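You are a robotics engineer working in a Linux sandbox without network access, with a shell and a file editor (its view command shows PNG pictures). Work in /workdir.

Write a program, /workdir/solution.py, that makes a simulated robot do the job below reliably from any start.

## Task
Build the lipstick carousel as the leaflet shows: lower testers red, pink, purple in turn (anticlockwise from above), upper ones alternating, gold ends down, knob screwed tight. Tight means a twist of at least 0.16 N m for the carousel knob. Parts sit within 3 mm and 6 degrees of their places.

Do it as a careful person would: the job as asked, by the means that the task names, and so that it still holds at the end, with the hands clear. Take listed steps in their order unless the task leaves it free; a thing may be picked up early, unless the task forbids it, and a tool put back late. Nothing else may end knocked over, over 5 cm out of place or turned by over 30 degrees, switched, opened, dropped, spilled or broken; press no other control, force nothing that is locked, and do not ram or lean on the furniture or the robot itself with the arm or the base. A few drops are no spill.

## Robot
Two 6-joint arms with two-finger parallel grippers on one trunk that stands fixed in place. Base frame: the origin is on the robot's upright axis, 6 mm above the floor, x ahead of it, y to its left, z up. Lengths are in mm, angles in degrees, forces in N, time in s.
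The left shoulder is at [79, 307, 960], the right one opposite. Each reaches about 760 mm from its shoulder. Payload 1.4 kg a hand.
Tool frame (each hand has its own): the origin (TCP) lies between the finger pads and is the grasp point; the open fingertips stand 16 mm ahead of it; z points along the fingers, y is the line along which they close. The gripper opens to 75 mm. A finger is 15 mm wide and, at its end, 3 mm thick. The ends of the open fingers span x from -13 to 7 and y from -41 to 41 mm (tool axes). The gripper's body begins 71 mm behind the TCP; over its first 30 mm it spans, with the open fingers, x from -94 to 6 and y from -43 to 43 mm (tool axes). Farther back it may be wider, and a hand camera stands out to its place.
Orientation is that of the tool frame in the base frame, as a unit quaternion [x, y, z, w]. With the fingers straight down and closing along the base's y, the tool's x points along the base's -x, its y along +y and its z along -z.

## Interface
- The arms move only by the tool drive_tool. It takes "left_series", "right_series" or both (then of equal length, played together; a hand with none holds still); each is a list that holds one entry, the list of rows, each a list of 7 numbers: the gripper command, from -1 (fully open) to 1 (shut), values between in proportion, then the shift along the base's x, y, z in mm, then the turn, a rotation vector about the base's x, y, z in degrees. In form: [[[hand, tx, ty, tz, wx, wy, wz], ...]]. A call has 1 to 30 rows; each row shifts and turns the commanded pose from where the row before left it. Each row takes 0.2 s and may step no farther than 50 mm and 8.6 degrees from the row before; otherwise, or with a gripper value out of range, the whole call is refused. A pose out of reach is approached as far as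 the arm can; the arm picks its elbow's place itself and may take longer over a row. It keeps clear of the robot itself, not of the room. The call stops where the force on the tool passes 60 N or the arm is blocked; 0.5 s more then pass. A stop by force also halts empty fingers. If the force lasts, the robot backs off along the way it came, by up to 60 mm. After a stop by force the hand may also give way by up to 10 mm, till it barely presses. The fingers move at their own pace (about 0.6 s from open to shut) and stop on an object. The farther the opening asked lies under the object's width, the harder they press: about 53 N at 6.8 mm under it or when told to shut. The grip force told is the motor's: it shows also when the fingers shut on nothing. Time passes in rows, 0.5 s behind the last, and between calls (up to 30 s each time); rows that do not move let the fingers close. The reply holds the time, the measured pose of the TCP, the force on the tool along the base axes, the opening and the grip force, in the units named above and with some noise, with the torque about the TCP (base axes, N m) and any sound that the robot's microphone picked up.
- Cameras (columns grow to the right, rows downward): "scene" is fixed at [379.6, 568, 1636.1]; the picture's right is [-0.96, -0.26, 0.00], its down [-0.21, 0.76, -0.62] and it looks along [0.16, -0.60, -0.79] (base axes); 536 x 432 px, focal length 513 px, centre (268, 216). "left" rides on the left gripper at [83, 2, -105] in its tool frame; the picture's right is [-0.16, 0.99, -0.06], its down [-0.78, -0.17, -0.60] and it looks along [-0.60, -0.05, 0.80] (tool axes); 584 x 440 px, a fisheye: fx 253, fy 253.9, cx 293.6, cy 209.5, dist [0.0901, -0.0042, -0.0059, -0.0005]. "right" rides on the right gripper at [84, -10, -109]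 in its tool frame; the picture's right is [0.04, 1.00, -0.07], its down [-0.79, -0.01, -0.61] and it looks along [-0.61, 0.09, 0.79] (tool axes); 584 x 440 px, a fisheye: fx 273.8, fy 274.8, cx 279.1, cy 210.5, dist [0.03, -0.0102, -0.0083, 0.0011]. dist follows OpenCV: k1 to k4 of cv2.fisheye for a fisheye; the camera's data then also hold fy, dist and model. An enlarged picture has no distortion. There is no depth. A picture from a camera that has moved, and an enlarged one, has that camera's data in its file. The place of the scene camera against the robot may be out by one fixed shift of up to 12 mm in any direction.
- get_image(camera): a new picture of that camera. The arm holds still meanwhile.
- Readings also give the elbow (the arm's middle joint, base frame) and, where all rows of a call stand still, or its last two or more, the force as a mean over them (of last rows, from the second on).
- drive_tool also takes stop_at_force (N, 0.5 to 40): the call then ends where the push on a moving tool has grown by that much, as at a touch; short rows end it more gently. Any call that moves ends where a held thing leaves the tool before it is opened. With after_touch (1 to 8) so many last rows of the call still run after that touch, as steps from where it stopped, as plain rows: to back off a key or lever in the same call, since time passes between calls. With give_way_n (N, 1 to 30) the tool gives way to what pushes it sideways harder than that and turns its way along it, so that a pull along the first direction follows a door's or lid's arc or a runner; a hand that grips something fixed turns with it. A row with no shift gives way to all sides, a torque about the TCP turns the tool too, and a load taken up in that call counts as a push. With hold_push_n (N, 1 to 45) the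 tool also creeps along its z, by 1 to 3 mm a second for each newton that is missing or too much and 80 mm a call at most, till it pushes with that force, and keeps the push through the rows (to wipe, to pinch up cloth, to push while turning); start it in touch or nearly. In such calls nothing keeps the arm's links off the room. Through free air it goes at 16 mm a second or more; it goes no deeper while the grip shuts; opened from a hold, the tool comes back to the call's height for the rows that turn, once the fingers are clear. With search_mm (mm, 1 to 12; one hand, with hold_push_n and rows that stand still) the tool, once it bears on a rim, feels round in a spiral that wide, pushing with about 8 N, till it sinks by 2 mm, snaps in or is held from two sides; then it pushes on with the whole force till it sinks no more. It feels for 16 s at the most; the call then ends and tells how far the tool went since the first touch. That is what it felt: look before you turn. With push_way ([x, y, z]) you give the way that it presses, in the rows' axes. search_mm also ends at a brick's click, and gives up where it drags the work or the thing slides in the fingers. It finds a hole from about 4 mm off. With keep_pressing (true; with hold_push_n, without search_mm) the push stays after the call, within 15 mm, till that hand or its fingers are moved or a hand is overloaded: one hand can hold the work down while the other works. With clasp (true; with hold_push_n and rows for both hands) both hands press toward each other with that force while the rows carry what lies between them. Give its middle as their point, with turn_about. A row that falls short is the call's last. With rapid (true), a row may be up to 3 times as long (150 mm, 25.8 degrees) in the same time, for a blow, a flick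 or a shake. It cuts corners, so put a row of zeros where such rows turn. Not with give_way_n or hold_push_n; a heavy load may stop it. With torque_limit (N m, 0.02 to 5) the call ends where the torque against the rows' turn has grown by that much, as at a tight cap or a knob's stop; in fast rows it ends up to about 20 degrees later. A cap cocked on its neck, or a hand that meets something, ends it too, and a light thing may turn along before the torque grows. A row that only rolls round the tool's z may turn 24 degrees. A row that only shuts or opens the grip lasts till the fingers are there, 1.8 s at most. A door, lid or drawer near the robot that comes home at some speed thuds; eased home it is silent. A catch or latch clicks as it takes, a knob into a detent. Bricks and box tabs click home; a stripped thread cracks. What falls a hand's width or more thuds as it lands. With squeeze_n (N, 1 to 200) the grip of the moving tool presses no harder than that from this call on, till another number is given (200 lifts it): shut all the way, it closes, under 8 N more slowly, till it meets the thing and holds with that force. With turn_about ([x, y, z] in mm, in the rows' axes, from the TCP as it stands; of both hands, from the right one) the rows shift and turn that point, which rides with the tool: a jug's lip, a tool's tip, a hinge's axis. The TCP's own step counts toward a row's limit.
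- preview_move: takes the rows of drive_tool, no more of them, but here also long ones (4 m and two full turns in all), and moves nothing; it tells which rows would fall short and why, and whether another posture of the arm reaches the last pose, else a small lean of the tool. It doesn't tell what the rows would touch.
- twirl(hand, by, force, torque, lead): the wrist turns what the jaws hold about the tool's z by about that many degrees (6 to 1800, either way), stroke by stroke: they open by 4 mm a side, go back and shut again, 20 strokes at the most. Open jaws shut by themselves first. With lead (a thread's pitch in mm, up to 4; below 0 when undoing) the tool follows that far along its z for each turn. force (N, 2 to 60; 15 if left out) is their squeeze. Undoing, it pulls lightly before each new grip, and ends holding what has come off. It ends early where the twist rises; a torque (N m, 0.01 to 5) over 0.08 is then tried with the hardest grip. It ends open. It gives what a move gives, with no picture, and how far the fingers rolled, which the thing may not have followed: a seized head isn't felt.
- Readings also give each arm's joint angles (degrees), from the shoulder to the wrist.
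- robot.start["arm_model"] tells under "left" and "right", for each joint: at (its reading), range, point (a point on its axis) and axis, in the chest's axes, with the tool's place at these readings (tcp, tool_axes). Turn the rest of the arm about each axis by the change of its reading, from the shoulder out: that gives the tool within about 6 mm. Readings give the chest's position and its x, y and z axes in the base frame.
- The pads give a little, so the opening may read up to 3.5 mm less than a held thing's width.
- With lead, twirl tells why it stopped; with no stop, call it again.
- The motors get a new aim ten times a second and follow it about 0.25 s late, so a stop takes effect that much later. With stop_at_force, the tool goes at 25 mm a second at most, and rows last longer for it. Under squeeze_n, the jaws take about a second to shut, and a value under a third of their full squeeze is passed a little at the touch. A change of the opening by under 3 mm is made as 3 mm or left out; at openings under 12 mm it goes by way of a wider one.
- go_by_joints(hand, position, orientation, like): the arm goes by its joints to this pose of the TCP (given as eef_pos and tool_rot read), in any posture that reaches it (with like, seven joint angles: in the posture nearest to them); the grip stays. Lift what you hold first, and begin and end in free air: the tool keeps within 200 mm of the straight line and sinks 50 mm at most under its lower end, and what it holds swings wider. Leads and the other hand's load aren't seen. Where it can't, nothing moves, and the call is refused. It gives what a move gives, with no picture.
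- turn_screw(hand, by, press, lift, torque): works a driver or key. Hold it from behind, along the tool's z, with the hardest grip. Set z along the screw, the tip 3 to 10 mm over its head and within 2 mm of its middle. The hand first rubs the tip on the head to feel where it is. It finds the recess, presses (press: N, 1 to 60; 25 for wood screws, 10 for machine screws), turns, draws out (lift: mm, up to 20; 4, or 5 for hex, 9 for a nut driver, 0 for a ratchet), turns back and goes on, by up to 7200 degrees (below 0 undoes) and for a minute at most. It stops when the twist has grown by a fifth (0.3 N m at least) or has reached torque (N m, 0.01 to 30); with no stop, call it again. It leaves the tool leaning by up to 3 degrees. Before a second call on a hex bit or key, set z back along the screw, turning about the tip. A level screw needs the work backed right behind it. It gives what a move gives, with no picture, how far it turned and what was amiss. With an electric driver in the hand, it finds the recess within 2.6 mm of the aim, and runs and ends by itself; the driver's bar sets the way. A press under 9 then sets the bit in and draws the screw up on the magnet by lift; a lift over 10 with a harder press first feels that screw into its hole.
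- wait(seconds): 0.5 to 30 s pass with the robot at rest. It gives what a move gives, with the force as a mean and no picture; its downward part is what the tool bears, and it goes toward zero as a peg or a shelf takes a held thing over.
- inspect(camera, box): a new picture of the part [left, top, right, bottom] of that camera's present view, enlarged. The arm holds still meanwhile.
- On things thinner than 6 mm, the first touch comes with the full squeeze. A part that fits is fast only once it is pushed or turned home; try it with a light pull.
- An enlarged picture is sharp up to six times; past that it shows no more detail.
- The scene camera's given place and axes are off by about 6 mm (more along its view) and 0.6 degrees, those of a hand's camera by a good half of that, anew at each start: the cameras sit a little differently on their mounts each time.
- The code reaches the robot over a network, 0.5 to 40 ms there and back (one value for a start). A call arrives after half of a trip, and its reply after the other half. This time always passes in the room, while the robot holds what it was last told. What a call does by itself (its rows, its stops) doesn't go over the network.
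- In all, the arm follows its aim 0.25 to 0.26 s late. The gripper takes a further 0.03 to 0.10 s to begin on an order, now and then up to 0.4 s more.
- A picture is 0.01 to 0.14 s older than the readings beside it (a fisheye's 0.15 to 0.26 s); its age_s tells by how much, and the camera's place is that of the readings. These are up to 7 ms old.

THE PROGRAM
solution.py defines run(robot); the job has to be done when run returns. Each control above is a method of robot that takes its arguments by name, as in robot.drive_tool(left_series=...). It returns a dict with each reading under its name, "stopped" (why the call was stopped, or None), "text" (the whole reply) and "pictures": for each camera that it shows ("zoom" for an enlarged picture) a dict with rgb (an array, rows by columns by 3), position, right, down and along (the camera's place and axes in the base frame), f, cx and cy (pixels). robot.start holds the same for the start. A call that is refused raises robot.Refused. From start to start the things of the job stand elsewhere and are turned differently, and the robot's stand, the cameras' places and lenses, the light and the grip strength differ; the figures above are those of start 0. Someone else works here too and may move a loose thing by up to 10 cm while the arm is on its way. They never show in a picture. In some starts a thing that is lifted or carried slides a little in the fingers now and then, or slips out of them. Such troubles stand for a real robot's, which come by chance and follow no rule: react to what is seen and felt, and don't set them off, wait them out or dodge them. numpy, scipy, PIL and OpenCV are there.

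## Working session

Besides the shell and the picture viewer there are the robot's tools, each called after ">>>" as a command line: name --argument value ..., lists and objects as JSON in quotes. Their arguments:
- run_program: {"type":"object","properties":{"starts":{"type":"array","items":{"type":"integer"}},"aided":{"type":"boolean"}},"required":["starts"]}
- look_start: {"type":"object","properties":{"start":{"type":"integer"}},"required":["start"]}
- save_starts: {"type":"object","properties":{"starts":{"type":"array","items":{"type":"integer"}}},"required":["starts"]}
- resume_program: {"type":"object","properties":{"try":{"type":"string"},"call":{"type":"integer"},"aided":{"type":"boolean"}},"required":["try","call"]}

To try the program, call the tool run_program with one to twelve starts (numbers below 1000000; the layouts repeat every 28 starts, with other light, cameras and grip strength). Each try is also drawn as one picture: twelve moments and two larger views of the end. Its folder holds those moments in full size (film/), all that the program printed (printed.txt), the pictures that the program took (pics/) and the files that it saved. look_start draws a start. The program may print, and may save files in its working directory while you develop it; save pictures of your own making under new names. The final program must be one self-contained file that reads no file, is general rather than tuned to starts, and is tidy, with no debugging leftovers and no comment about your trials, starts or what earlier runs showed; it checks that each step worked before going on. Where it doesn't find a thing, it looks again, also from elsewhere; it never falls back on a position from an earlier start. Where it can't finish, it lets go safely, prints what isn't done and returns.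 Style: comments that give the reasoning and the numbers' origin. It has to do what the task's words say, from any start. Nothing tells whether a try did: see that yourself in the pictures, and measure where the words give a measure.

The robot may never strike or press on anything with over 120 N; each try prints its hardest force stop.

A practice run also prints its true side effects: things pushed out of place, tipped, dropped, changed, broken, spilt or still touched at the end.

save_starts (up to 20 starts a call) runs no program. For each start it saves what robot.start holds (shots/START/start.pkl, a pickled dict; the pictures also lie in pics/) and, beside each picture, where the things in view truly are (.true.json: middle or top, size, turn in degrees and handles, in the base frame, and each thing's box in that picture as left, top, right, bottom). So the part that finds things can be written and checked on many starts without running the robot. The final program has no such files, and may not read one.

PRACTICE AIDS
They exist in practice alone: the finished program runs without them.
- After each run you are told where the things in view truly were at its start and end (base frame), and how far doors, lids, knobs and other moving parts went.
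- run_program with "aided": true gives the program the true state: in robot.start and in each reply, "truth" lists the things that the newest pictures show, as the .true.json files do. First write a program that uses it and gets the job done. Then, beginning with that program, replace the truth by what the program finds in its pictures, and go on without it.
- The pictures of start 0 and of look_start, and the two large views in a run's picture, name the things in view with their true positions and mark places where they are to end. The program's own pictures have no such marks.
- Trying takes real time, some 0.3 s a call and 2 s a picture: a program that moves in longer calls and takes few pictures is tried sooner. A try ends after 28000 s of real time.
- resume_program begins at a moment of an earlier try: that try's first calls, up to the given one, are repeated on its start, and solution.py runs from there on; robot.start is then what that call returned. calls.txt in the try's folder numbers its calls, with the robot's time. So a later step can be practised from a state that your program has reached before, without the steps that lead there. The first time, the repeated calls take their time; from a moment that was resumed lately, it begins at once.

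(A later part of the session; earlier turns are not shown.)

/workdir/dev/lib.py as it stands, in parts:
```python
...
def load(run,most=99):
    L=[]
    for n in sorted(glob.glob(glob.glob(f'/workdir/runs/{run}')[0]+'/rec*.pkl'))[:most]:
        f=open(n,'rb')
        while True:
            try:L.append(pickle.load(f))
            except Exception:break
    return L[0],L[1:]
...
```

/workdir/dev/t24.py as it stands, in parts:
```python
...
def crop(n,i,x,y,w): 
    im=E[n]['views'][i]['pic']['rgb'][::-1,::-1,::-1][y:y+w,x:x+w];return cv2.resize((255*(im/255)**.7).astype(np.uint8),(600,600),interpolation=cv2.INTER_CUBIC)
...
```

>>> run_program --starts '[151,152,153,154,155,156]'

```text
start 151: the program ran to its end; ended at 1091 s after 794 calls; force stops 0; side effects: none; picture: runs/050_start151/film.png
truly, at the start (base frame, mm): carousel foot middle [508.0, -3.0, 838.0], turned -91.0 degrees; thrust ring middle [633.0, 90.0, 740.0], turned -107.0 degrees; thrust ring middle [555.0, 376.0, 740.0], turned -130.0 degrees; large carousel plate middle [469.0, 203.0, 753.0], turned -90.0 degrees; spacer tube middle [425.0, 301.0, 759.0], turned -91.0 degrees; small carousel plate middle [634.0, 193.0, 753.0], turned -78.0 degrees; sign drum middle [662.0, -103.0, 758.0], turned -105.0 degrees; red lipstick tester middle [435.0, -284.0, 773.0], turned -52.0 degrees; pink lipstick tester middle [480.0, -246.0, 773.0], turned -70.0 degrees; purple lipstick tester middle [440.0, -165.0, 773.0], turned 39.0 degrees; red lipstick tester middle [484.0, -167.0, 773.0], turned 26.0 degrees; pink lipstick tester middle [439.0, -205.0, 773.0], turned -145.0 degrees; purple lipstick tester middle [477.0, -325.0, 773.0], turned 21.0 degrees; orange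 lipstick tester middle [482.0, -207.0, 773.0], turned 88.0 degrees; brown lipstick tester middle [437.0, -244.0, 773.0], turned -157.0 degrees; orange lipstick tester middle [433.0, -323.0, 773.0], turned 9.0 degrees
truly, at the end (base frame, mm): carousel foot middle [512.0, -3.0, 838.0], turned -93.0 degrees; thrust ring middle [513.0, -4.0, 847.0], turned -120.0 degrees; thrust ring middle [512.0, -4.0, 757.0], turned -176.0 degrees; large carousel plate middle [513.0, -4.0, 778.0], turned 118.0 degrees; spacer tube middle [513.0, -3.0, 819.0], turned -127.0 degrees; small carousel plate middle [513.0, -4.0, 868.0], turned 114.0 degrees; sign drum middle [513.0, -3.0, 906.0], turned -92.0 degrees; red lipstick tester middle [490.0, 40.0, 798.0], turned -157.0 degrees; pink lipstick tester middle [464.0, -3.0, 798.0], turned -50.0 degrees; purple lipstick tester middle [539.0, 38.0, 798.0], turned -77.0 degrees; red lipstick tester middle [536.0, -47.0, 798.0], turned 115.0 degrees; pink lipstick tester middle [562.0, -6.0, 798.0], turned 17.0 degrees; purple lipstick tester middle [487.0, -45.0, 798.0], turned 108.0 degrees; orange lipstick tester middle [476.0, 10.0, 888.0], turned 110.0 degrees; brown lipstick tester middle [528.0, 33.0, 888.0], turned 80.0 degrees; orange lipstick tester middle [550.0, -18.0, 888.0], turned -166.0 degrees
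The carousel is built; the knob sits 1.7 mm over the drum and holds 0.24 N m.

start 152: the program ran to its end; ended at 1146 s after 847 calls; force stops 0; side effects: none; picture: runs/050_start152/film.png
truly, at the start (base frame, mm): carousel foot middle [515.0, -53.0, 845.0], turned -111.0 degrees; thrust ring middle [652.0, 44.0, 735.0], turned -104.0 degrees; thrust ring middle [701.0, 306.0, 735.0], turned -123.0 degrees; large carousel plate middle [497.0, 118.0, 749.0], turned -116.0 degrees; spacer tube middle [581.0, 286.0, 757.0], turned -93.0 degrees; small carousel plate middle [657.0, 157.0, 749.0], turned -96.0 degrees; sign drum middle [639.0, -219.0, 755.0], turned -119.0 degrees; red lipstick tester middle [458.0, -301.0, 772.0], turned -45.0 degrees; pink lipstick tester middle [514.0, -267.0, 772.0], turned 71.0 degrees; purple lipstick tester middle [484.0, -170.0, 772.0], turned -35.0 degrees; red lipstick tester middle [531.0, -180.0, 772.0], turned -57.0 degrees; pink lipstick tester middle [475.0, -214.0, 772.0], turned -97.0 degrees; purple lipstick tester middle [497.0, -354.0, 772.0], turned -38.0 degrees; orange lipstick tester middle [523.0, -223.0, 772.0], turned 65.0 degrees; brown lipstick tester middle [466.0, -257.0, 772.0], turned 29.0 degrees; orange lipstick tester middle [449.0, -345.0, 772.0], turned 29.0 degrees
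truly, at the end (base frame, mm): carousel foot middle [515.0, -53.0, 845.0], turned -112.0 degrees; thrust ring middle [515.0, -53.0, 855.0], turned -109.0 degrees; thrust ring middle [516.0, -53.0, 754.0], turned -160.0 degrees; large carousel plate middle [516.0, -54.0, 778.0], turned 97.0 degrees; spacer tube middle [515.0, -54.0, 823.0], turned -128.0 degrees; small carousel plate middle [516.0, -54.0, 878.0], turned 176.0 degrees; sign drum middle [515.0, -53.0, 922.0], turned -123.0 degrees; red lipstick tester middle [510.0, 1.0, 800.0], turned -153.0 degrees; pink lipstick tester middle [465.0, -32.0, 800.0], turned 77.0 degrees; purple lipstick tester middle [472.0, -87.0, 800.0], turned -25.0 degrees; red lipstick tester middle [522.0, -108.0, 800.0], turned 38.0 degrees; pink lipstick tester middle [566.0, -76.0, 800.0], turned 77.0 degrees; purple lipstick tester middle [560.0, -21.0, 800.0], turned -141.0 degrees; orange lipstick tester middle [482.0, -83.0, 901.0], turned 82.0 degrees; brown lipstick tester middle [487.0, -19.0, 901.0], turned -21.0 degrees; orange lipstick tester middle [550.0, -25.0, 901.0], turned -62.0 degrees
The carousel is built; the knob sits 1.6 mm over the drum and holds 0.24 N m.

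start 153: the program ran to its end; ended at 1164 s after 911 calls; force stops 0; side effects: none; picture: runs/050_start153/film.png
truly, at the start (base frame, mm): carousel foot middle [499.0, -53.0, 844.0], turned -96.0 degrees; thrust ring middle [682.0, 42.0, 746.0], turned -75.0 degrees; thrust ring middle [668.0, 305.0, 746.0], turned -70.0 degrees; large carousel plate middle [661.0, 169.0, 759.0], turned -65.0 degrees; spacer tube middle [477.0, 298.0, 766.0], turned -119.0 degrees; small carousel plate middle [488.0, 159.0, 759.0], turned -104.0 degrees; sign drum middle [699.0, -87.0, 764.0], turned -127.0 degrees; red lipstick tester middle [464.0, -323.0, 779.0], turned 45.0 degrees; pink lipstick tester middle [515.0, -293.0, 779.0], turned 123.0 degrees; purple lipstick tester middle [489.0, -207.0, 779.0], turned -36.0 degrees; red lipstick tester middle [532.0, -216.0, 779.0], turned -79.0 degrees; pink lipstick tester middle [481.0, -246.0, 779.0], turned 169.0 degrees; purple lipstick tester middle [498.0, -371.0, 779.0], turned 89.0 degrees; orange lipstick tester middle [523.0, -255.0, 779.0], turned -146.0 degrees; brown lipstick tester middle [472.0, -284.0, 779.0], turned -149.0 degrees; orange lipstick tester middle [455.0, -361.0, 779.0], turned 44.0 degrees
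truly, at the end (base frame, mm): carousel foot middle [499.0, -53.0, 844.0], turned -97.0 degrees; thrust ring middle [499.0, -54.0, 852.0], turned 131.0 degrees; large carousel plate middle [499.0, -54.0, 784.0], turned -13.0 degrees; spacer tube middle [499.0, -54.0, 825.0], turned 23.0 degrees; small carousel plate middle [499.0, -53.0, 874.0], turned 130.0 degrees; sign drum middle [499.0, -53.0, 912.0], turned -116.0 degrees; red lipstick tester middle [512.0, -101.0, 804.0], turned 156.0 degrees; pink lipstick tester middle [546.0, -66.0, 804.0], turned -69.0 degrees; purple lipstick tester middle [465.0, -89.0, 804.0], turned -6.0 degrees; red lipstick tester middle [485.0, -7.0, 804.0], turned -116.0 degrees; pink lipstick tester middle [451.0, -42.0, 804.0], turned -168.0 degrees; purple lipstick tester middle [533.0, -18.0, 804.0], turned -24.0 degrees; orange lipstick tester middle [460.0, -50.0, 893.0], turned -121.0 degrees; brown lipstick tester middle [503.0, -14.0, 893.0], turned 136.0 degrees; orange lipstick tester middle [538.0, -57.0, 893.0], turned -81.0 degrees; brown lipstick tester middle [495.0, -93.0, 893.0], turned -102.0 degrees
The carousel is built; the knob sits 2.1 mm over the drum and holds 0.21 N m.

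start 154: the program ran to its end; ended at 1097 s after 822 calls; force stops 0; side effects: none; picture: runs/050_start154/film.png
truly, at the start (base frame, mm): carousel foot middle [504.0, 6.0, 845.0], turned -103.0 degrees; thrust ring middle [655.0, -26.0, 745.0], turned -130.0 degrees; thrust ring middle [568.0, 392.0, 745.0], turned -101.0 degrees; large carousel plate middle [624.0, 235.0, 758.0], turned -92.0 degrees; spacer tube middle [642.0, 353.0, 765.0], turned -101.0 degrees; small carousel plate middle [452.0, 234.0, 758.0], turned -83.0 degrees; sign drum middle [652.0, -80.0, 763.0], turned -123.0 degrees; red lipstick tester middle [461.0, -285.0, 778.0], turned 178.0 degrees; pink lipstick tester middle [498.0, -238.0, 778.0], turned -112.0 degrees; purple lipstick tester middle [442.0, -166.0, 778.0], turned -118.0 degrees; red lipstick tester middle [485.0, -159.0, 778.0], turned 10.0 degrees; pink lipstick tester middle [448.0, -205.0, 778.0], turned -128.0 degrees; purple lipstick tester middle [511.0, -317.0, 778.0], turned -74.0 degrees; orange lipstick tester middle [491.0, -198.0, 778.0], turned -133.0 degrees; brown lipstick tester middle [454.0, -245.0, 778.0], turned -141.0 degrees; orange lipstick tester middle [467.0, -324.0, 778.0], turned 64.0 degrees
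truly, at the end (base frame, mm): carousel foot middle [504.0, 5.0, 845.0], turned -106.0 degrees; thrust ring middle [504.0, 4.0, 853.0], turned -127.0 degrees; large carousel plate middle [504.0, 4.0, 784.0], turned 125.0 degrees; spacer tube middle [504.0, 4.0, 825.0], turned -127.0 degrees; small carousel plate middle [504.0, 4.0, 875.0], turned 113.0 degrees; sign drum middle [504.0, 5.0, 914.0], turned -113.0 degrees; red lipstick tester middle [476.0, 45.0, 804.0], turned 82.0 degrees; pink lipstick tester middle [454.0, -1.0, 804.0], turned -66.0 degrees; purple lipstick tester middle [525.0, 49.0, 804.0], turned 126.0 degrees; red lipstick tester middle [533.0, -36.0, 804.0], turned 97.0 degrees; pink lipstick tester middle [554.0, 8.0, 804.0], turned 47.0 degrees; purple lipstick tester middle [483.0, -41.0, 804.0], turned 47.0 degrees; orange lipstick tester middle [467.0, 19.0, 895.0], turned -112.0 degrees; brown lipstick tester middle [520.0, 41.0, 895.0], turned 101.0 degrees; orange lipstick tester middle [541.0, -11.0, 895.0], turned -100.0 degrees; brown lipstick tester middle [488.0, -33.0, 895.0], turned 131.0 degrees
The carousel is built; the knob sits 2.4 mm over the drum and holds 0.26 N m.

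start 155: the program ran to its end; ended at 1347 s after 925 calls; force stops 0; side effects: none; picture: runs/050_start155/film.png
truly, at the start (base frame, mm): carousel foot middle [499.0, 31.0, 858.0], turned -78.0 degrees; thrust ring middle [692.0, 51.0, 751.0], turned -91.0 degrees; thrust ring middle [606.0, 388.0, 751.0], turned -91.0 degrees; large carousel plate middle [463.0, 202.0, 765.0], turned -96.0 degrees; spacer tube middle [491.0, 369.0, 772.0], turned -103.0 degrees; small carousel plate middle [641.0, 283.0, 765.0], turned -80.0 degrees; sign drum middle [678.0, -98.0, 770.0], turned -84.0 degrees; red lipstick tester middle [433.0, -217.0, 786.0], turned 58.0 degrees; pink lipstick tester middle [490.0, -188.0, 786.0], turned 16.0 degrees; purple lipstick tester middle [469.0, -93.0, 786.0], turned -160.0 degrees; red lipstick tester middle [514.0, -106.0, 786.0], turned -44.0 degrees; pink lipstick tester middle [457.0, -134.0, 786.0], turned -77.0 degrees; purple lipstick tester middle [466.0, -271.0, 786.0], turned 174.0 degrees; orange lipstick tester middle [502.0, -147.0, 786.0], turned 17.0 degrees; brown lipstick tester middle [445.0, -175.0, 786.0], turned -109.0 degrees; orange lipstick tester middle [421.0, -258.0, 786.0], turned -41.0 degrees
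truly, at the end (base frame, mm): carousel foot middle [499.0, 31.0, 858.0], turned -78.0 degrees; large carousel plate middle [500.0, 31.0, 792.0], turned 110.0 degrees; spacer tube middle [500.0, 32.0, 836.0], turned -139.0 degrees; small carousel plate middle [500.0, 31.0, 889.0], turned 157.0 degrees; sign drum middle [678.0, -98.0, 770.0], turned -84.0 degrees; red lipstick tester middle [482.0, 81.0, 814.0], turned -59.0 degrees; pink lipstick tester middle [448.0, 40.0, 814.0], turned 36.0 degrees; purple lipstick tester middle [465.0, -10.0, 814.0], turned -152.0 degrees; pink lipstick tester middle [553.0, 21.0, 814.0], turned 99.0 degrees; purple lipstick tester middle [535.0, 71.0, 814.0], turned 73.0 degrees; orange lipstick tester middle [540.0, 47.0, 911.0], turned -125.0 degrees; brown lipstick tester middle [484.0, 71.0, 911.0], turned 168.0 degrees; orange lipstick tester middle [494.0, -93.0, 760.0], turned -16.0 degrees; brown lipstick tester middle [515.0, -9.0, 911.0], turned 47.0 degrees; carousel knob middle [672.0, -165.0, 758.0], turned -98.0 degrees; mailer left front ear middle [485.0, -607.0, 748.0], turned to -0.0 degrees (shut 90.0, open 0.0)
truly, parts that move: mailer left front ear turns from 90 (shut) to 0 (open) degrees: -0 at the start, -0 to -0 on the way, -0 at the end
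Trouble: the right arm stopped: stopped in row 16 (right hand): the held thing left the tool; the commanded pose is now the measured one.
Trouble: the orange tester is out of reach.
Trouble: the orange tester is out of reach.
Trouble: the orange tester is out of reach.
Trouble: the orange tester is out of reach.
Trouble: the orange tester is out of reach.
Trouble: the orange tester is out of reach.
Trouble: the orange tester is out of reach.
Trouble: the orange tester is out of reach.
Not finished, for the orange tester is out of reach. Still to do: drum, orange tester, knob, tightening the knob.

start 156: the program ran to its end; ended at 1260 s after 926 calls; force stops 0; side effects: none; picture: runs/050_start156/film.png
truly, at the start (base frame, mm): carousel foot middle [581.0, -19.0, 844.0], turned -68.0 degrees; thrust ring middle [608.0, 96.0, 736.0], turned -64.0 degrees; thrust ring middle [661.0, 366.0, 736.0], turned -115.0 degrees; large carousel plate middle [629.0, 215.0, 750.0], turned -84.0 degrees; spacer tube middle [506.0, 350.0, 757.0], turned -87.0 degrees; small carousel plate middle [478.0, 154.0, 750.0], turned -102.0 degrees; sign drum middle [747.0, -30.0, 755.0], turned -143.0 degrees; red lipstick tester middle [504.0, -295.0, 772.0], turned -28.0 degrees; pink lipstick tester middle [550.0, -250.0, 772.0], turned -152.0 degrees; purple lipstick tester middle [500.0, -165.0, 772.0], turned -130.0 degrees; red lipstick tester middle [547.0, -163.0, 772.0], turned 26.0 degrees; pink lipstick tester middle [501.0, -208.0, 772.0], turned -89.0 degrees; purple lipstick tester middle [552.0, -337.0, 772.0], turned -45.0 degrees; orange lipstick tester middle [549.0, -207.0, 772.0], turned -134.0 degrees; brown lipstick tester middle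 [502.0, -251.0, 772.0], turned -48.0 degrees; orange lipstick tester middle [505.0, -338.0, 772.0], turned 110.0 degrees
truly, at the end (base frame, mm): carousel foot middle [583.0, -22.0, 844.0], turned -71.0 degrees; thrust ring middle [583.0, -23.0, 853.0], turned -155.0 degrees; large carousel plate middle [584.0, -23.0, 778.0], turned 118.0 degrees; spacer tube middle [583.0, -22.0, 822.0], turned -129.0 degrees; small carousel plate middle [584.0, -23.0, 876.0], turned 111.0 degrees; sign drum middle [584.0, -23.0, 918.0], turned -154.0 degrees; red lipstick tester middle [559.0, 25.0, 800.0], turned -132.0 degrees; pink lipstick tester middle [531.0, -21.0, 800.0], turned -147.0 degrees; purple lipstick tester middle [613.0, 22.0, 800.0], turned 106.0 degrees; red lipstick tester middle [608.0, -70.0, 800.0], turned 109.0 degrees; pink lipstick tester middle [638.0, -26.0, 800.0], turned 76.0 degrees; purple lipstick tester middle [555.0, -68.0, 800.0], turned 82.0 degrees; orange lipstick tester middle [545.0, -5.0, 898.0], turned -117.0 degrees; brown lipstick tester middle [603.0, 16.0, 898.0], turned -171.0 degrees; orange lipstick tester middle [623.0, -42.0, 898.0], turned -76.0 degrees; brown lipstick tester middle [565.0, -62.0, 898.0], turned 81.0 degrees
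Trouble: the drum is not seen where it should be.
The carousel is built; the knob sits 1.9 mm over the drum and holds 0.20 N m.
```

View /workdir/runs/050_start155/film.png

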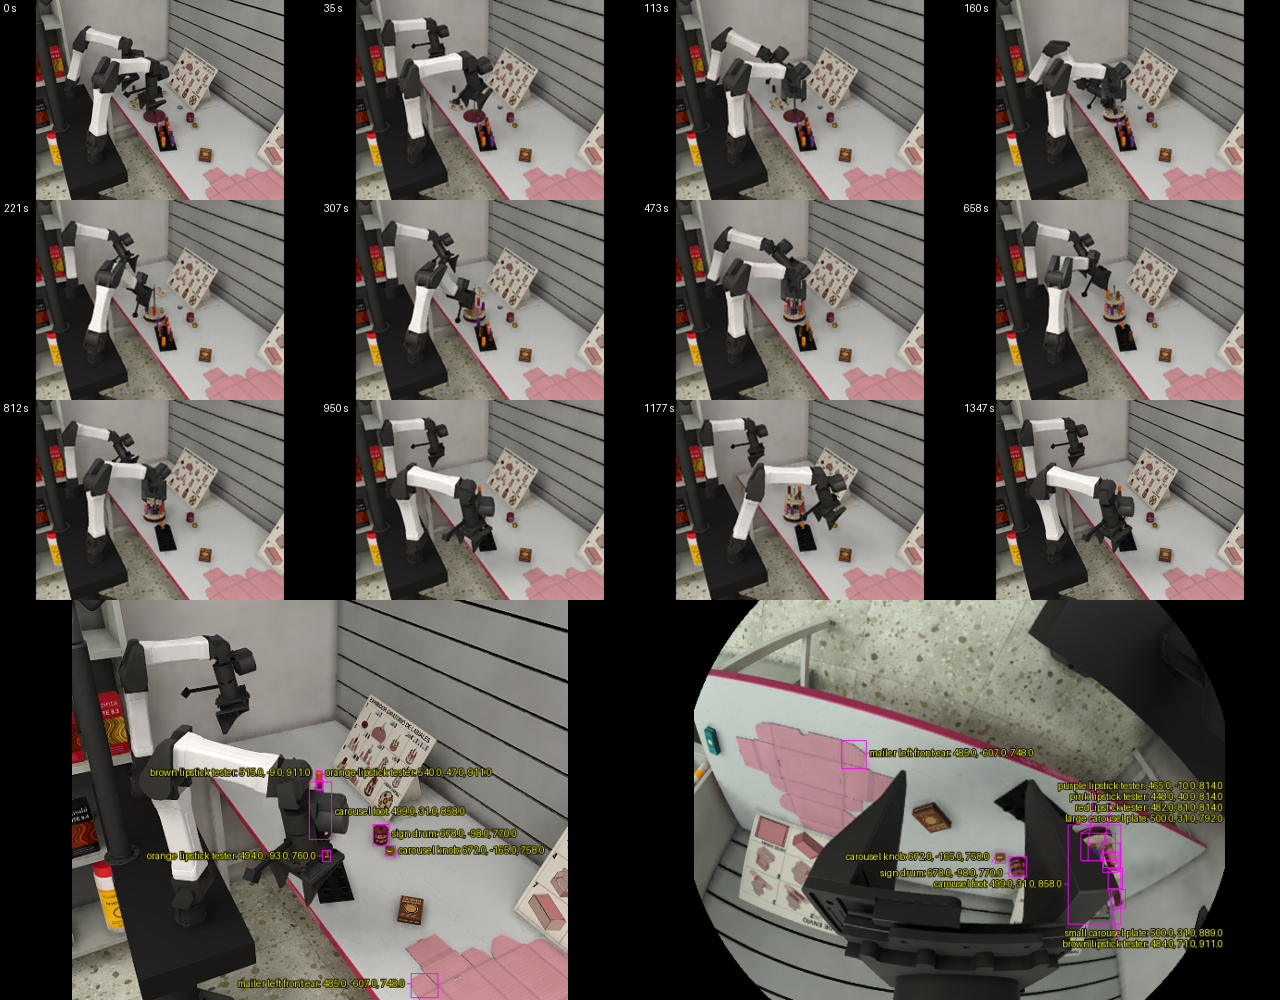

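```bash
cd /workdir; ls runs/050_start155/pics | grep png | tail -70 | tr '\n' ' '; cat dev/m.py dev/close.py; grep -n "SOCKET" src/*.py; cat src/20_shapes.py
```

```text
845_zoom.png 847_zoom.png 849_zoom.png 851_zoom.png 853_zoom.png 855_zoom.png 857_zoom.png 859_zoom.png 861_zoom.png 863_right.png 864_left.png 866_zoom.png 868_zoom.png 870_zoom.png 872_zoom.png 874_zoom.png 877_zoom.png 879_zoom.png 881_zoom.png 883_zoom.png 885_left.png 888_zoom.png 889_zoom.png 890_zoom.png 893_right.png 895_zoom.png 897_zoom.png 899_zoom.png 901_zoom.png 903_zoom.png 905_zoom.png 907_zoom.png 909_zoom.png 911_zoom.png 914_right.png 915_left.png 917_zoom.png 919_zoom.png 921_zoom.png 923_zoom.png 925_zoom.png 927_zoom.png 929_zoom.png 931_zoom.png 933_zoom.png 935_left.png 936_right.png 938_zoom.png 940_zoom.png 942_zoom.png 944_zoom.png 946_zoom.png 948_zoom.png 950_zoom.png 952_zoom.png 954_zoom.png 956_right.png 957_left.png 959_zoom.png 961_zoom.png 963_zoom.png 965_zoom.png 967_zoom.png 970_zoom.png 972_zoom.png 974_zoom.png 976_zoom.png 978_left.png 981_zoom.png 982_zoom.png # m.py cols size file...   montage
import sys,glob,cv2,numpy as np
n,sz=int(sys.argv[1]),int(sys.argv[2]);o=[]
for g in sys.argv[3:]:
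    for f in sorted(glob.glob('/workdir/runs/'+g)):
        i=cv2.imread(f);k=sz/max(i.shape[:2]);i=cv2.resize(i,None,fx=k,fy=k,interpolation=cv2.INTER_AREA);o.append(i)
H=max(i.shape[0] for i in o);W=max(i.shape[1] for i in o)
o=[cv2.copyMakeBorder(i,0,H-i.shape[0],0,W-i.shape[1],0) for i in o]
while len(o)%n:o.append(0*o[0])
cv2.imwrite('/workdir/dev/a.png',np.vstack([np.hstack(o[i:i+n]) for i in range(0,len(o),n)]))
# close.py run from to: the close pictures of an unrecorded run
import sys,glob,json,cv2,numpy as np
o=[]
for f in sorted(glob.glob('/workdir/runs/%s/pics/*zoom.json'%sys.argv[1]),key=lambda f:int(f.split('/')[-1].split('_')[0])):
    n=int(f.split('/')[-1].split('_')[0]);c=json.load(open(f))
    if int(sys.argv[2])<=n<=int(sys.argv[3]) and c['f']>float(sys.argv[4]):
        im=np.ascontiguousarray(cv2.resize(cv2.imread(f[:-4]+'png'),(360,360),interpolation=cv2.INTER_AREA)[::-1,::-1])
        cv2.putText(im,'%d %s'%(n,np.round(c['position']).astype(int)),(3,20),0,0.6,(0,255,255),2);o.append(im)
o=o[:25]
while len(o)%5:o.append(0*o[0])
cv2.imwrite('/workdir/dev/a.png',np.vstack([np.hstack(o[i:i+5]) for i in range(0,len(o),5)]))
src/20_shapes.py:28:SOCKET = [(34, 0, 0, None), (34, 4, 0, None), (13.2, 4, 0, None), (13.2, 19, 0, None), (10, 19, 0, None)]
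src/20_shapes.py:125:          "socket": Shape([(0, 0, SOCKET)], [(0, 0, 34, 0, 4), (0, 0, 13.2, 4, 19)]),
src/60_bench.py:10:RACK_FLOOR, RACK_TOP = SOCKET[2][1], SOCKET[-1][1]
# --------------------------------------------------------------------------
# Shapes of the parts and of the hand
# --------------------------------------------------------------------------
# Every part is turned about an upright axis.  A profile lists its corners from
# the underside outward and up: radius, height, whether the corner shows as a
# line inside the outline, and the paint of the face that follows.  The sizes
# were measured on enlarged pictures and hold for a foot of 136 mm; the kit's
# common scale is measured in the survey.

FOOT = [(0, 0, 0, None), (68, 0, 0, "maroon"), (68, 7, 0, None), (66.9, 8.6, 0, None), (65.8, 9.5, 0, "maroon"),
        (17, 18, 0, None), (4.9, 18, 0, None), (4.9, 204.2, 0, None), (3.55, 206, 0, None), (3.55, 216.5, 0, None),
        (2.8, 217.6, 0, None), (0, 217.6, 0, None)]
RING = [(5.4, 2, 0, None), (7.5, 0, 1, "steel"), (16.3, 0, 0, None), (16.95, 0.5, 0, "steel"), (16.95, 3.5, 1, "black"),
        (16.95, 5.5, 1, "steel"), (16.95, 8.5, 0, None), (16.3, 9, 0, "steel"), (7.5, 9, 1, None), (5.4, 7, 1, None),
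        (5.4, 2, 0, None)]
SPACER = [(5.4, 10, 0, None), (5.4, 2, 1, None), (7.5, 0, 0, "maroon"), (10.9, 0, 0, "maroon"), (10.9, 50, 0, "maroon"),
          (7.5, 50, 0, None), (5.4, 48, 1, None), (5.4, 40, 0, None)]
DRUM = [(5.4, 2, 0, None), (7.5, 0, 0, "maroon"), (21.95, 0, 0, "maroon"), (21.95, 46, 0, "maroon"),
        (5.4, 46, 1, None), (5.4, 36, 0, None)]
KNOB = [(4, 8, 0, None), (4, 1.5, 0, None), (5.5, 0, 0, "gold"), (9, 0, 0, "gold"), (9, 3.9, 0, None),
        (14.95, 3.9, 0, "gold"), (14.95, 13.8, 1, None), (14.95, 16.2, 0, None), (14.2, 17.4, 0, "gold"),
        (6.5, 21.6, 0, "gold"), (0, 22, 0, None)]
TESTER = [(0, 0, 0, "gold"), (8.85, 0, 0, None), (9.35, 0.55, 0, "gold"), (9.4, 25.5, 1, "cap"), (9.4, 66, 0, None),
          (9.2, 67.5, 0, None), (6, 69.8, 0, "cap"), (0, 70, 0, None)]
CUP = [(13.3, 4, 0, "cream"), (13.25, 19.4, 0, None), (12.9, 20, 0, None), (11.6, 20, 0, None), (10.1, 18.5, 1, None),
       (10.1, 4, 0, None)]
# One of the rack's cups, with its share of the rack's floor.
SOCKET = [(34, 0, 0, None), (34, 4, 0, None), (13.2, 4, 0, None), (13.2, 19, 0, None), (10, 19, 0, None)]
SEAT, CUP_DEPTH = FOOT[5][1], CUP[2][1] - CUP[0][1]


def plate_profile(radius):
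    return [(5.4, 2, 0, None), (7.5, 0, 1, "cream"), (radius, 0, 1, "gold"), (radius, 3.3, 1, "cream"),
            (14, 4, 0, "cream"), (14, 36, 1, "cream"), (5.4, 36, 1, None), (5.4, 26, 0, None)]


class Shape:
    """Turned pieces, each (x, y, profile), and the cylinders (x, y, radius, low, high) that they fill."""

    def __init__(self, pieces, solids, cups=()):
        self.pieces = [(np.array([x, y, 0.0]), np.array([c[:3] for c in profile], float), [c[3] for c in profile])
                       for x, y, profile in pieces]
        self.solids = np.array(solids, float)
        self.cups = np.array(cups, float)
        self.radius, self.height = self.pieces[0][1][:, :2].max(axis=0)
        self.skin, self.skin_normals, self.skin_paints = self._skin()

    def _skin(self):
        """Points all over the faces, about 5 mm apart (9 on the wide discs)."""
        points, normals, paints = [], [], []
        for centre, corners, faces in self.pieces:
            for (r0, z0, _), (r1, z1, _), paint in zip(corners, corners[1:], faces):
                length = np.hypot(r1 - r0, z1 - z0)
                step = 9.0 if abs(r1 - r0) > 30 else 5.0
                rows = int(np.ceil(length / step))
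                for share in (np.arange(rows) + 0.5) / rows:
                    r, z = r0 + share * (r1 - r0), z0 + share * (z1 - z0)
                    out = circle(max(5, int(2 * np.pi * r / step)))
                    points.append(centre + r * out + z * UP)
                    normals.append((out * (z1 - z0) - UP * (r1 - r0)) / length)
                    paints += [paint or ""] * len(out)
        return np.vstack(points), np.vstack(normals), np.array(paints)

    def outline(self, eye, pixel):
        """Points on the lines seen from eye, about 5 pixels (of that size) apart, their tangents and normals."""
        found = []
        for centre, corners, _ in self.pieces:
            e = eye - centre
            run = np.diff(corners[:, :2], axis=0)
            lengths = norm(run)
            normals = np.c_[run[:, 1], -run[:, 0]] / lengths[:, None]
            for k, (r, z, marked) in enumerate(corners[:-1]):
                nr, nz = normals[k]
                # The two lines along which a flank turns away from the eye.
                if abs(nr) > 0.35 and lengths[k] > 2.5:
                    cosine = (r - nz * (e[2] - z) / nr) / max(np.hypot(e[0], e[1]), 1e-6)
                    count = int(np.clip(lengths[k] / (5 * pixel), 1, 40))
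                    along = corners[k, :2] + np.outer((np.arange(count) + 0.5) / count, run[k])
                    for sign in (-1, 1) if nr > 0 and abs(cosine) < 1 else ():
                        out = level(bearing(e) + sign * np.degrees(np.arccos(cosine)))
                        found.append(np.c_[centre + np.outer(along[:, 0], out) + np.outer(along[:, 1], UP),
                                           np.tile(np.r_[nr * UP - nz * out, nr * out + nz * UP], (count, 1))])
                if k == 0:
                    continue
                # A corner shows where one of its faces is turned away, or as a marked line
                # where both faces are seen at least 2 pixels wide.
                out = circle(int(np.clip(2 * np.pi * r / (5 * pixel), 12, 120 if r > 30 else 60)))
                points = r * out + z * UP
                sight = unit(e - points)
                facing = np.c_[np.sum(sight * out, axis=1), sight[:, 2]] @ normals[k - 1:k + 1].T
                convex = run[k - 1, 0] * run[k, 1] - run[k - 1, 1] * run[k, 0] > 0
                shows = (facing[:, 0] * facing[:, 1] < 0) & convex
                if marked:
                    shows |= (facing * lengths[k - 1:k + 1]).min(axis=1) > min(2 * pixel, 0.8)
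                mean = unit(normals[k - 1] + normals[k])
                found.append(np.c_[centre + points, np.cross(UP, out), mean[0] * out + mean[1] * UP][shows])
        return np.hsplit(np.vstack(found), 3)


def circle(count):
    angles = (np.arange(count) + 0.5) * 2 * np.pi / count
    return np.c_[np.cos(angles), np.sin(angles), np.zeros(count)]


def ball(middle, radius):
    return middle + radius * np.vstack([circle(8), UP, -UP])


def plain_shape(profile):
    radius, height = np.max([c[:2] for c in profile], axis=0)
    return Shape([(0, 0, profile)], [(0, 0, radius, 0, height)])


def plate_shape(radius, count, pitch_radius):
    cups = [pitch_radius * level(360.0 * i / count) + CUP[0][1] * UP for i in range(count)]
    return Shape([(0, 0, plate_profile(radius))] + [(x, y, CUP) for x, y, _ in cups],
                 [(0, 0, radius, 0, 4), (0, 0, 14, 4, 36)] + [(x, y, 13.2, 4, 20) for x, y, _ in cups], cups)


SHAPES = {"foot": Shape([(0, 0, FOOT)],
                        [(0, 0, 68, 0, 9), (0, 0, 30, 9, 16), (0, 0, 5, 9, 204), (0, 0, 3.6, 204, 217)]),
          "ring": plain_shape(RING), "spacer": plain_shape(SPACER), "drum": plain_shape(DRUM),
          "knob": Shape([(0, 0, KNOB)], [(0, 0, 14.9, 3.9, 16.5), (0, 0, 9, 0, 20)]),
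          "tester": Shape([(0, 0, TESTER)], [(0, 0, 9.4, 0, 68), (0, 0, 6, 68, 70)]),
          "socket": Shape([(0, 0, SOCKET)], [(0, 0, 34, 0, 4), (0, 0, 13.2, 4, 19)]),
          "carousel": plain_shape([(0, 0, 0, None), (70, 0, 0, None), (70, 30, 0, None), (55, 198, 0, None),
                                   (0, 228, 0, None)]),
          "large plate": plate_shape(69, 6, 52.2), "small plate": plate_shape(59, 4, 42.3)}


class Part:
    """A thing of the kit.  Its pose is that of the middle of its underside."""

    def __init__(self, kind, pose, scale, colour=None):
        self.kind, self.pose, self.scale, self.colour = kind, pose, scale, colour
        self.shape = SHAPES[kind]
        self.sunk = -1.0        # up to this height a cup of the rack hides it
        self.riders = {}        # the testers on a plate, by the numbers of their cups

    def __str__(self):
        return f"{self.colour} {self.kind}" if self.colour else self.kind

    def at(self, pose):
        twin = copy.copy(self)
        twin.pose = pose
        return twin

    def reversed(self):
        """A twin in the same place, end for end."""
        return self.at(self.pose.turned(180 * self.pose.R[:, 0], self.middle))

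    @property
    def reversible(self):
        """Whether both ends are alike."""
        return self.kind in ("ring", "spacer")

    @property
    def axis(self):
        return self.pose.R[:, 2]

    @property
    def radius(self):
        return self.scale * self.shape.radius

    @property
    def height(self):
        return self.scale * self.shape.height

    @property
    def middle(self):
        return self.pose.p + self.axis * self.height / 2

    @property
    def top(self):
        return self.pose.p + self.axis * self.height

    @property
    def badge(self):
        """A point amid the part's own paint: on a disc, in a tester's cap, else in the middle."""
        return self.pose.p + self.axis * (6 if self.shape.radius > 50 else self.height * (0.8 if self.colour else 0.5))

    @property
    def reach(self):
        """The radius of a ball about the middle that holds it all."""
        return np.hypot(self.radius, self.height / 2)

    @property
    def lean(self):
        return norm(turn_onto(UP, self.axis)) if self.axis[2] > -0.9999 else 180.0

    @property
    def fallen(self):
        return self.axis[2] < 0.978     # by over 12 degrees

    def cloud(self):
        return self.pose.out(self.scale * self.shape.skin)

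    def distance(self, points):
        """Of each point from the part's cylinders; below zero inside."""
        local, solids = self.pose.into(points)[:, None], self.scale * self.shape.solids
        aside = norm(local[..., :2] - solids[:, :2]) - solids[:, 2]
        return np.maximum(aside, np.maximum(solids[:, 3] - local[..., 2], local[..., 2] - solids[:, 4])).min(axis=1)

    def hides(self, points, eye, grow):
        """Which points the part's cylinders, grown by that much, hide from eye."""
        a = self.pose.into(points)
        d = self.pose.into(eye) - a
        d[np.abs(d[:, 2]) < 1e-6, 2] = 1e-6
        hidden = np.zeros(len(a), bool)
        dd = d[:, 0] ** 2 + d[:, 1] ** 2 + 1e-9
        for x, y, r, low, high in self.scale * self.shape.solids:
            ox, oy = a[:, 0] - x, a[:, 1] - y
            nearest = -(ox * d[:, 0] + oy * d[:, 1]) / dd
            half = np.sqrt(np.maximum(nearest ** 2 - (ox ** 2 + oy ** 2 - (r + grow) ** 2) / dd, 0))
            t0, t1 = (low - grow - a[:, 2]) / d[:, 2], (high + grow - a[:, 2]) / d[:, 2]
            enter = np.maximum(nearest - half, np.minimum(t0, t1))
            leave = np.minimum(nearest + half, np.maximum(t0, t1))
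            # A ray that starts inside a cylinder, as from a rounded corner, has to cross 5 mm of it.
            hidden |= (enter < 1) & (leave > np.where(enter > 0, enter, 5.0 / norm(d)))
        return hidden


class Block:
    """A convex piece of the hand."""

    def __init__(self, corners):
        hull = ConvexHull(corners)
        self.corners = hull.points[hull.vertices]
        planes = np.unique(np.round(hull.equations, 4), axis=0)
        self.normals, self.offsets = planes[:, :3], planes[:, 3]

    def distance(self, points):
        return (points @ self.normals.T + self.offsets).max(axis=1)

    def hides(self, points, eye, grow):
        here = points @ self.normals.T + self.offsets - grow
        there = eye @ self.normals.T + self.offsets - grow
        with np.errstate(divide="ignore", invalid="ignore"):
            cut = here / (here - there)
        enter = np.where(there < here, cut, 0.0).max(axis=1).clip(0, None)
        return enter < np.where(there > here, cut, 1.0).min(axis=1).clip(None, 1)


FULL_OPENING = 75.0
# A finger's cross sections, measured on side and front views of the hand: tool z,
# its span in tool x, and its thickness outward from the pad.
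FINGER = [(16, -5, 6.3, 3), (-9, -26.5, 6.3, 7), (-40, -57, 6.3, 17.5), (-52, -94, 6.3, 20), (-66, -94, 6.3, 20)]


class OpenFingers:
    """The outline of the wide open fingers in their own camera; it tells how that camera sits."""

    # Each line's ends: tool x, distance outward from the pad, tool z.
    LINES = [((6.3, 15.0, -33), (6.3, 8.3, -13)), ((6.3, 6.5, -6), (6.3, 3.5, 13)),
             ((5.8, 2.3, 15.6), (5.8, 0.8, 15.6)), ((4, 0, 16), (-4, 0, 16)), ((-7, 0, 13.5), (-22, 0, -4))]
    solids, radius, height = np.zeros((0, 5)), 50.0, 0.0

    def __init__(self):
        ends = np.array([[(x, sign * (FULL_OPENING / 2 + out), z) for x, out, z in line]
                         for line in self.LINES for sign in (-1, 1)])
        shares = np.linspace(0, 1, 8)[:, None, None]
        self.points = (ends[:, 0] + shares * (ends[:, 1] - ends[:, 0])).reshape(-1, 3)
        self.tangents = np.tile(unit(ends[:, 1] - ends[:, 0]), (len(shares), 1))
        self.skin = box([6.3], (-40, 40), range(-30, 11, 5))
        self.skin_normals = np.tile([1.0, 0, 0], (len(self.skin), 1))
        self.skin_paints = np.full(len(self.skin), "black")

    def outline(self, eye, pixel):
        return self.points, self.tangents, 0 * self.points


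SHAPES["fingers"] = OpenFingers()


class HandShape:
    """The hand in its tool frame, as convex blocks; each finger's blocks ride on its pad."""

    def __init__(self, mount):
        self.fingers = [(sign, Block(np.vstack([box((back, front), (0, sign * thick), [z])
                                                for z, back, front, thick in pair])))
                        for sign in (-1, 1) for pair in zip(FINGER, FINGER[1:])]
        axis, behind = np.array([-44.6, 0, 0]), mount.out([0, 0, -10.5])
        rod = box([0], (-5, 5), (-5, 5))
        self.camera = Block(mount.out(box((-10, 10), (-10, 10), (-21, 0))))
        self.body = [Block(box((-94, 6.3), (-43, 43), (-58, -82))),
                     Block(box((-90, -70), (-20, 20), (-82, -106))),
                     Block(np.vstack([axis + 31 * circle(8) + z * UP for z in (-82, -190)])),
                     Block(np.vstack([behind + rod, axis + behind[2] * UP + rod])), self.camera]

    def blocks(self, opening):
        """Each block with the shift that it has at this opening."""
        return ([(block, np.array([0, sign * opening / 2, 0])) for sign, block in self.fingers]
                + [(block, np.zeros(3)) for block in self.body])


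class HandAt:
    """The hand at a pose, as something that hides things."""

    def __init__(self, shape, pose, opening):
        self.blocks, self.pose = shape.blocks(opening), pose
        self.middle, self.reach = pose.out([-10, 0, -90]), 125.0

    def hides(self, points, eye, grow):
        points, eye = self.pose.into(points), self.pose.into(eye)
        hidden = np.zeros(len(points), bool)
        for block, shift in self.blocks:
            if block.distance((eye - shift)[None])[0] > 12:      # not the camera's own housing
                hidden |= block.hides(points - shift, eye - shift, grow)
        return hidden
```

```bash
cd /workdir; cat > dev/crop.py <<'E'
# crop.py run from to x y z radius: crops round a place in the run's zoom pictures
import sys,glob,json,cv2,numpy as np
o=[];P=np.array(list(map(float,sys.argv[4:7])));R=float(sys.argv[7])
for f in sorted(glob.glob('/workdir/runs/%s/pics/*zoom.json'%sys.argv[1]),key=lambda f:int(f.split('/')[-1].split('_')[0])):
    n=int(f.split('/')[-1].split('_')[0]);c=json.load(open(f))
    if not int(sys.argv[2])<=n<=int(sys.argv[3]): continue
    d=P-c['position'];z=d@c['along'];u=c['cx']+c['f']*(d@c['right'])/z;v=c['cy']+c['f']*(d@c['down'])/z;r=c['f']*R/z
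    im=cv2.imread(f[:-4]+'png')
    if z<0 or not(0<u<im.shape[1] and 0<v<im.shape[0]): continue
    k=180/r;im=cv2.warpAffine(im,np.array([[-k,0,180+k*u],[0,-k,180+k*v]]),(360,360),flags=cv2.INTER_CUBIC)
    im=(255*(im/255)**0.6).astype(np.uint8)
    cv2.putText(im,'%d %s'%(n,np.round(c['position']).astype(int)),(3,20),0,0.6,(0,255,255),2);o.append((r,im))
o=[i for r,i in sorted(o,key=lambda x:-x[0])[:12]]
while len(o)%4:o.append(0*o[0])
cv2.imwrite('/workdir/dev/a.png',np.vstack([np.hstack(o[i:i+4]) for i in range(0,len(o),4)]))
E
python dev/crop.py 050_start155 936 982 494 -93 760 80; grep -n "left the tool\|stopp" runs/050_start155/calls.txt | head; sed -n 500,560p runs/050_start155/calls.txt | tr '\n' ';'
```

```text
500 684.1 s drive_tool;501 684.1 s inspect;502 684.2 s inspect;503 685.9 s drive_tool;504 685.9 s inspect;505 686.0 s inspect;506 688.5 s drive_tool;507 688.5 s inspect;508 688.6 s inspect;509 689.9 s drive_tool;510 690.0 s inspect;511 690.0 s inspect;512 691.7 s drive_tool;513 691.8 s inspect;514 691.8 s inspect;515 693.7 s drive_tool;516 694.6 s drive_tool;517 696.2 s drive_tool;518 696.2 s inspect;519 696.3 s inspect;520 697.4 s drive_tool;521 699.4 s drive_tool;522 701.0 s drive_tool;523 702.1 s drive_tool;524 706.9 s drive_tool;525 707.8 s drive_tool;526 709.4 s drive_tool;527 709.4 s inspect;528 709.5 s inspect;529 710.5 s drive_tool;530 711.9 s drive_tool;531 713.5 s drive_tool;532 714.6 s drive_tool;533 718.6 s drive_tool;534 719.5 s drive_tool;535 721.1 s drive_tool;536 721.1 s inspect;537 721.2 s inspect;538 730.2 s inspect;539 733.5 s drive_tool;540 739.5 s drive_tool;541 739.5 s get_image;542 741.1 s drive_tool;543 741.1 s inspect;544 743.5 s drive_tool;545 743.5 s inspect;546 745.7 s drive_tool;547 745.8 s inspect;548 748.0 s drive_tool;549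 748.0 s inspect;550 750.8 s drive_tool;551 750.8 s inspect;552 753.8 s drive_tool;553 753.9 s inspect;554 756.5 s drive_tool;555 756.5 s inspect;556 758.7 s drive_tool;557 758.8 s inspect;558 761.5 s drive_tool;559 761.6 s inspect;560 765.0 s drive_tool;
```

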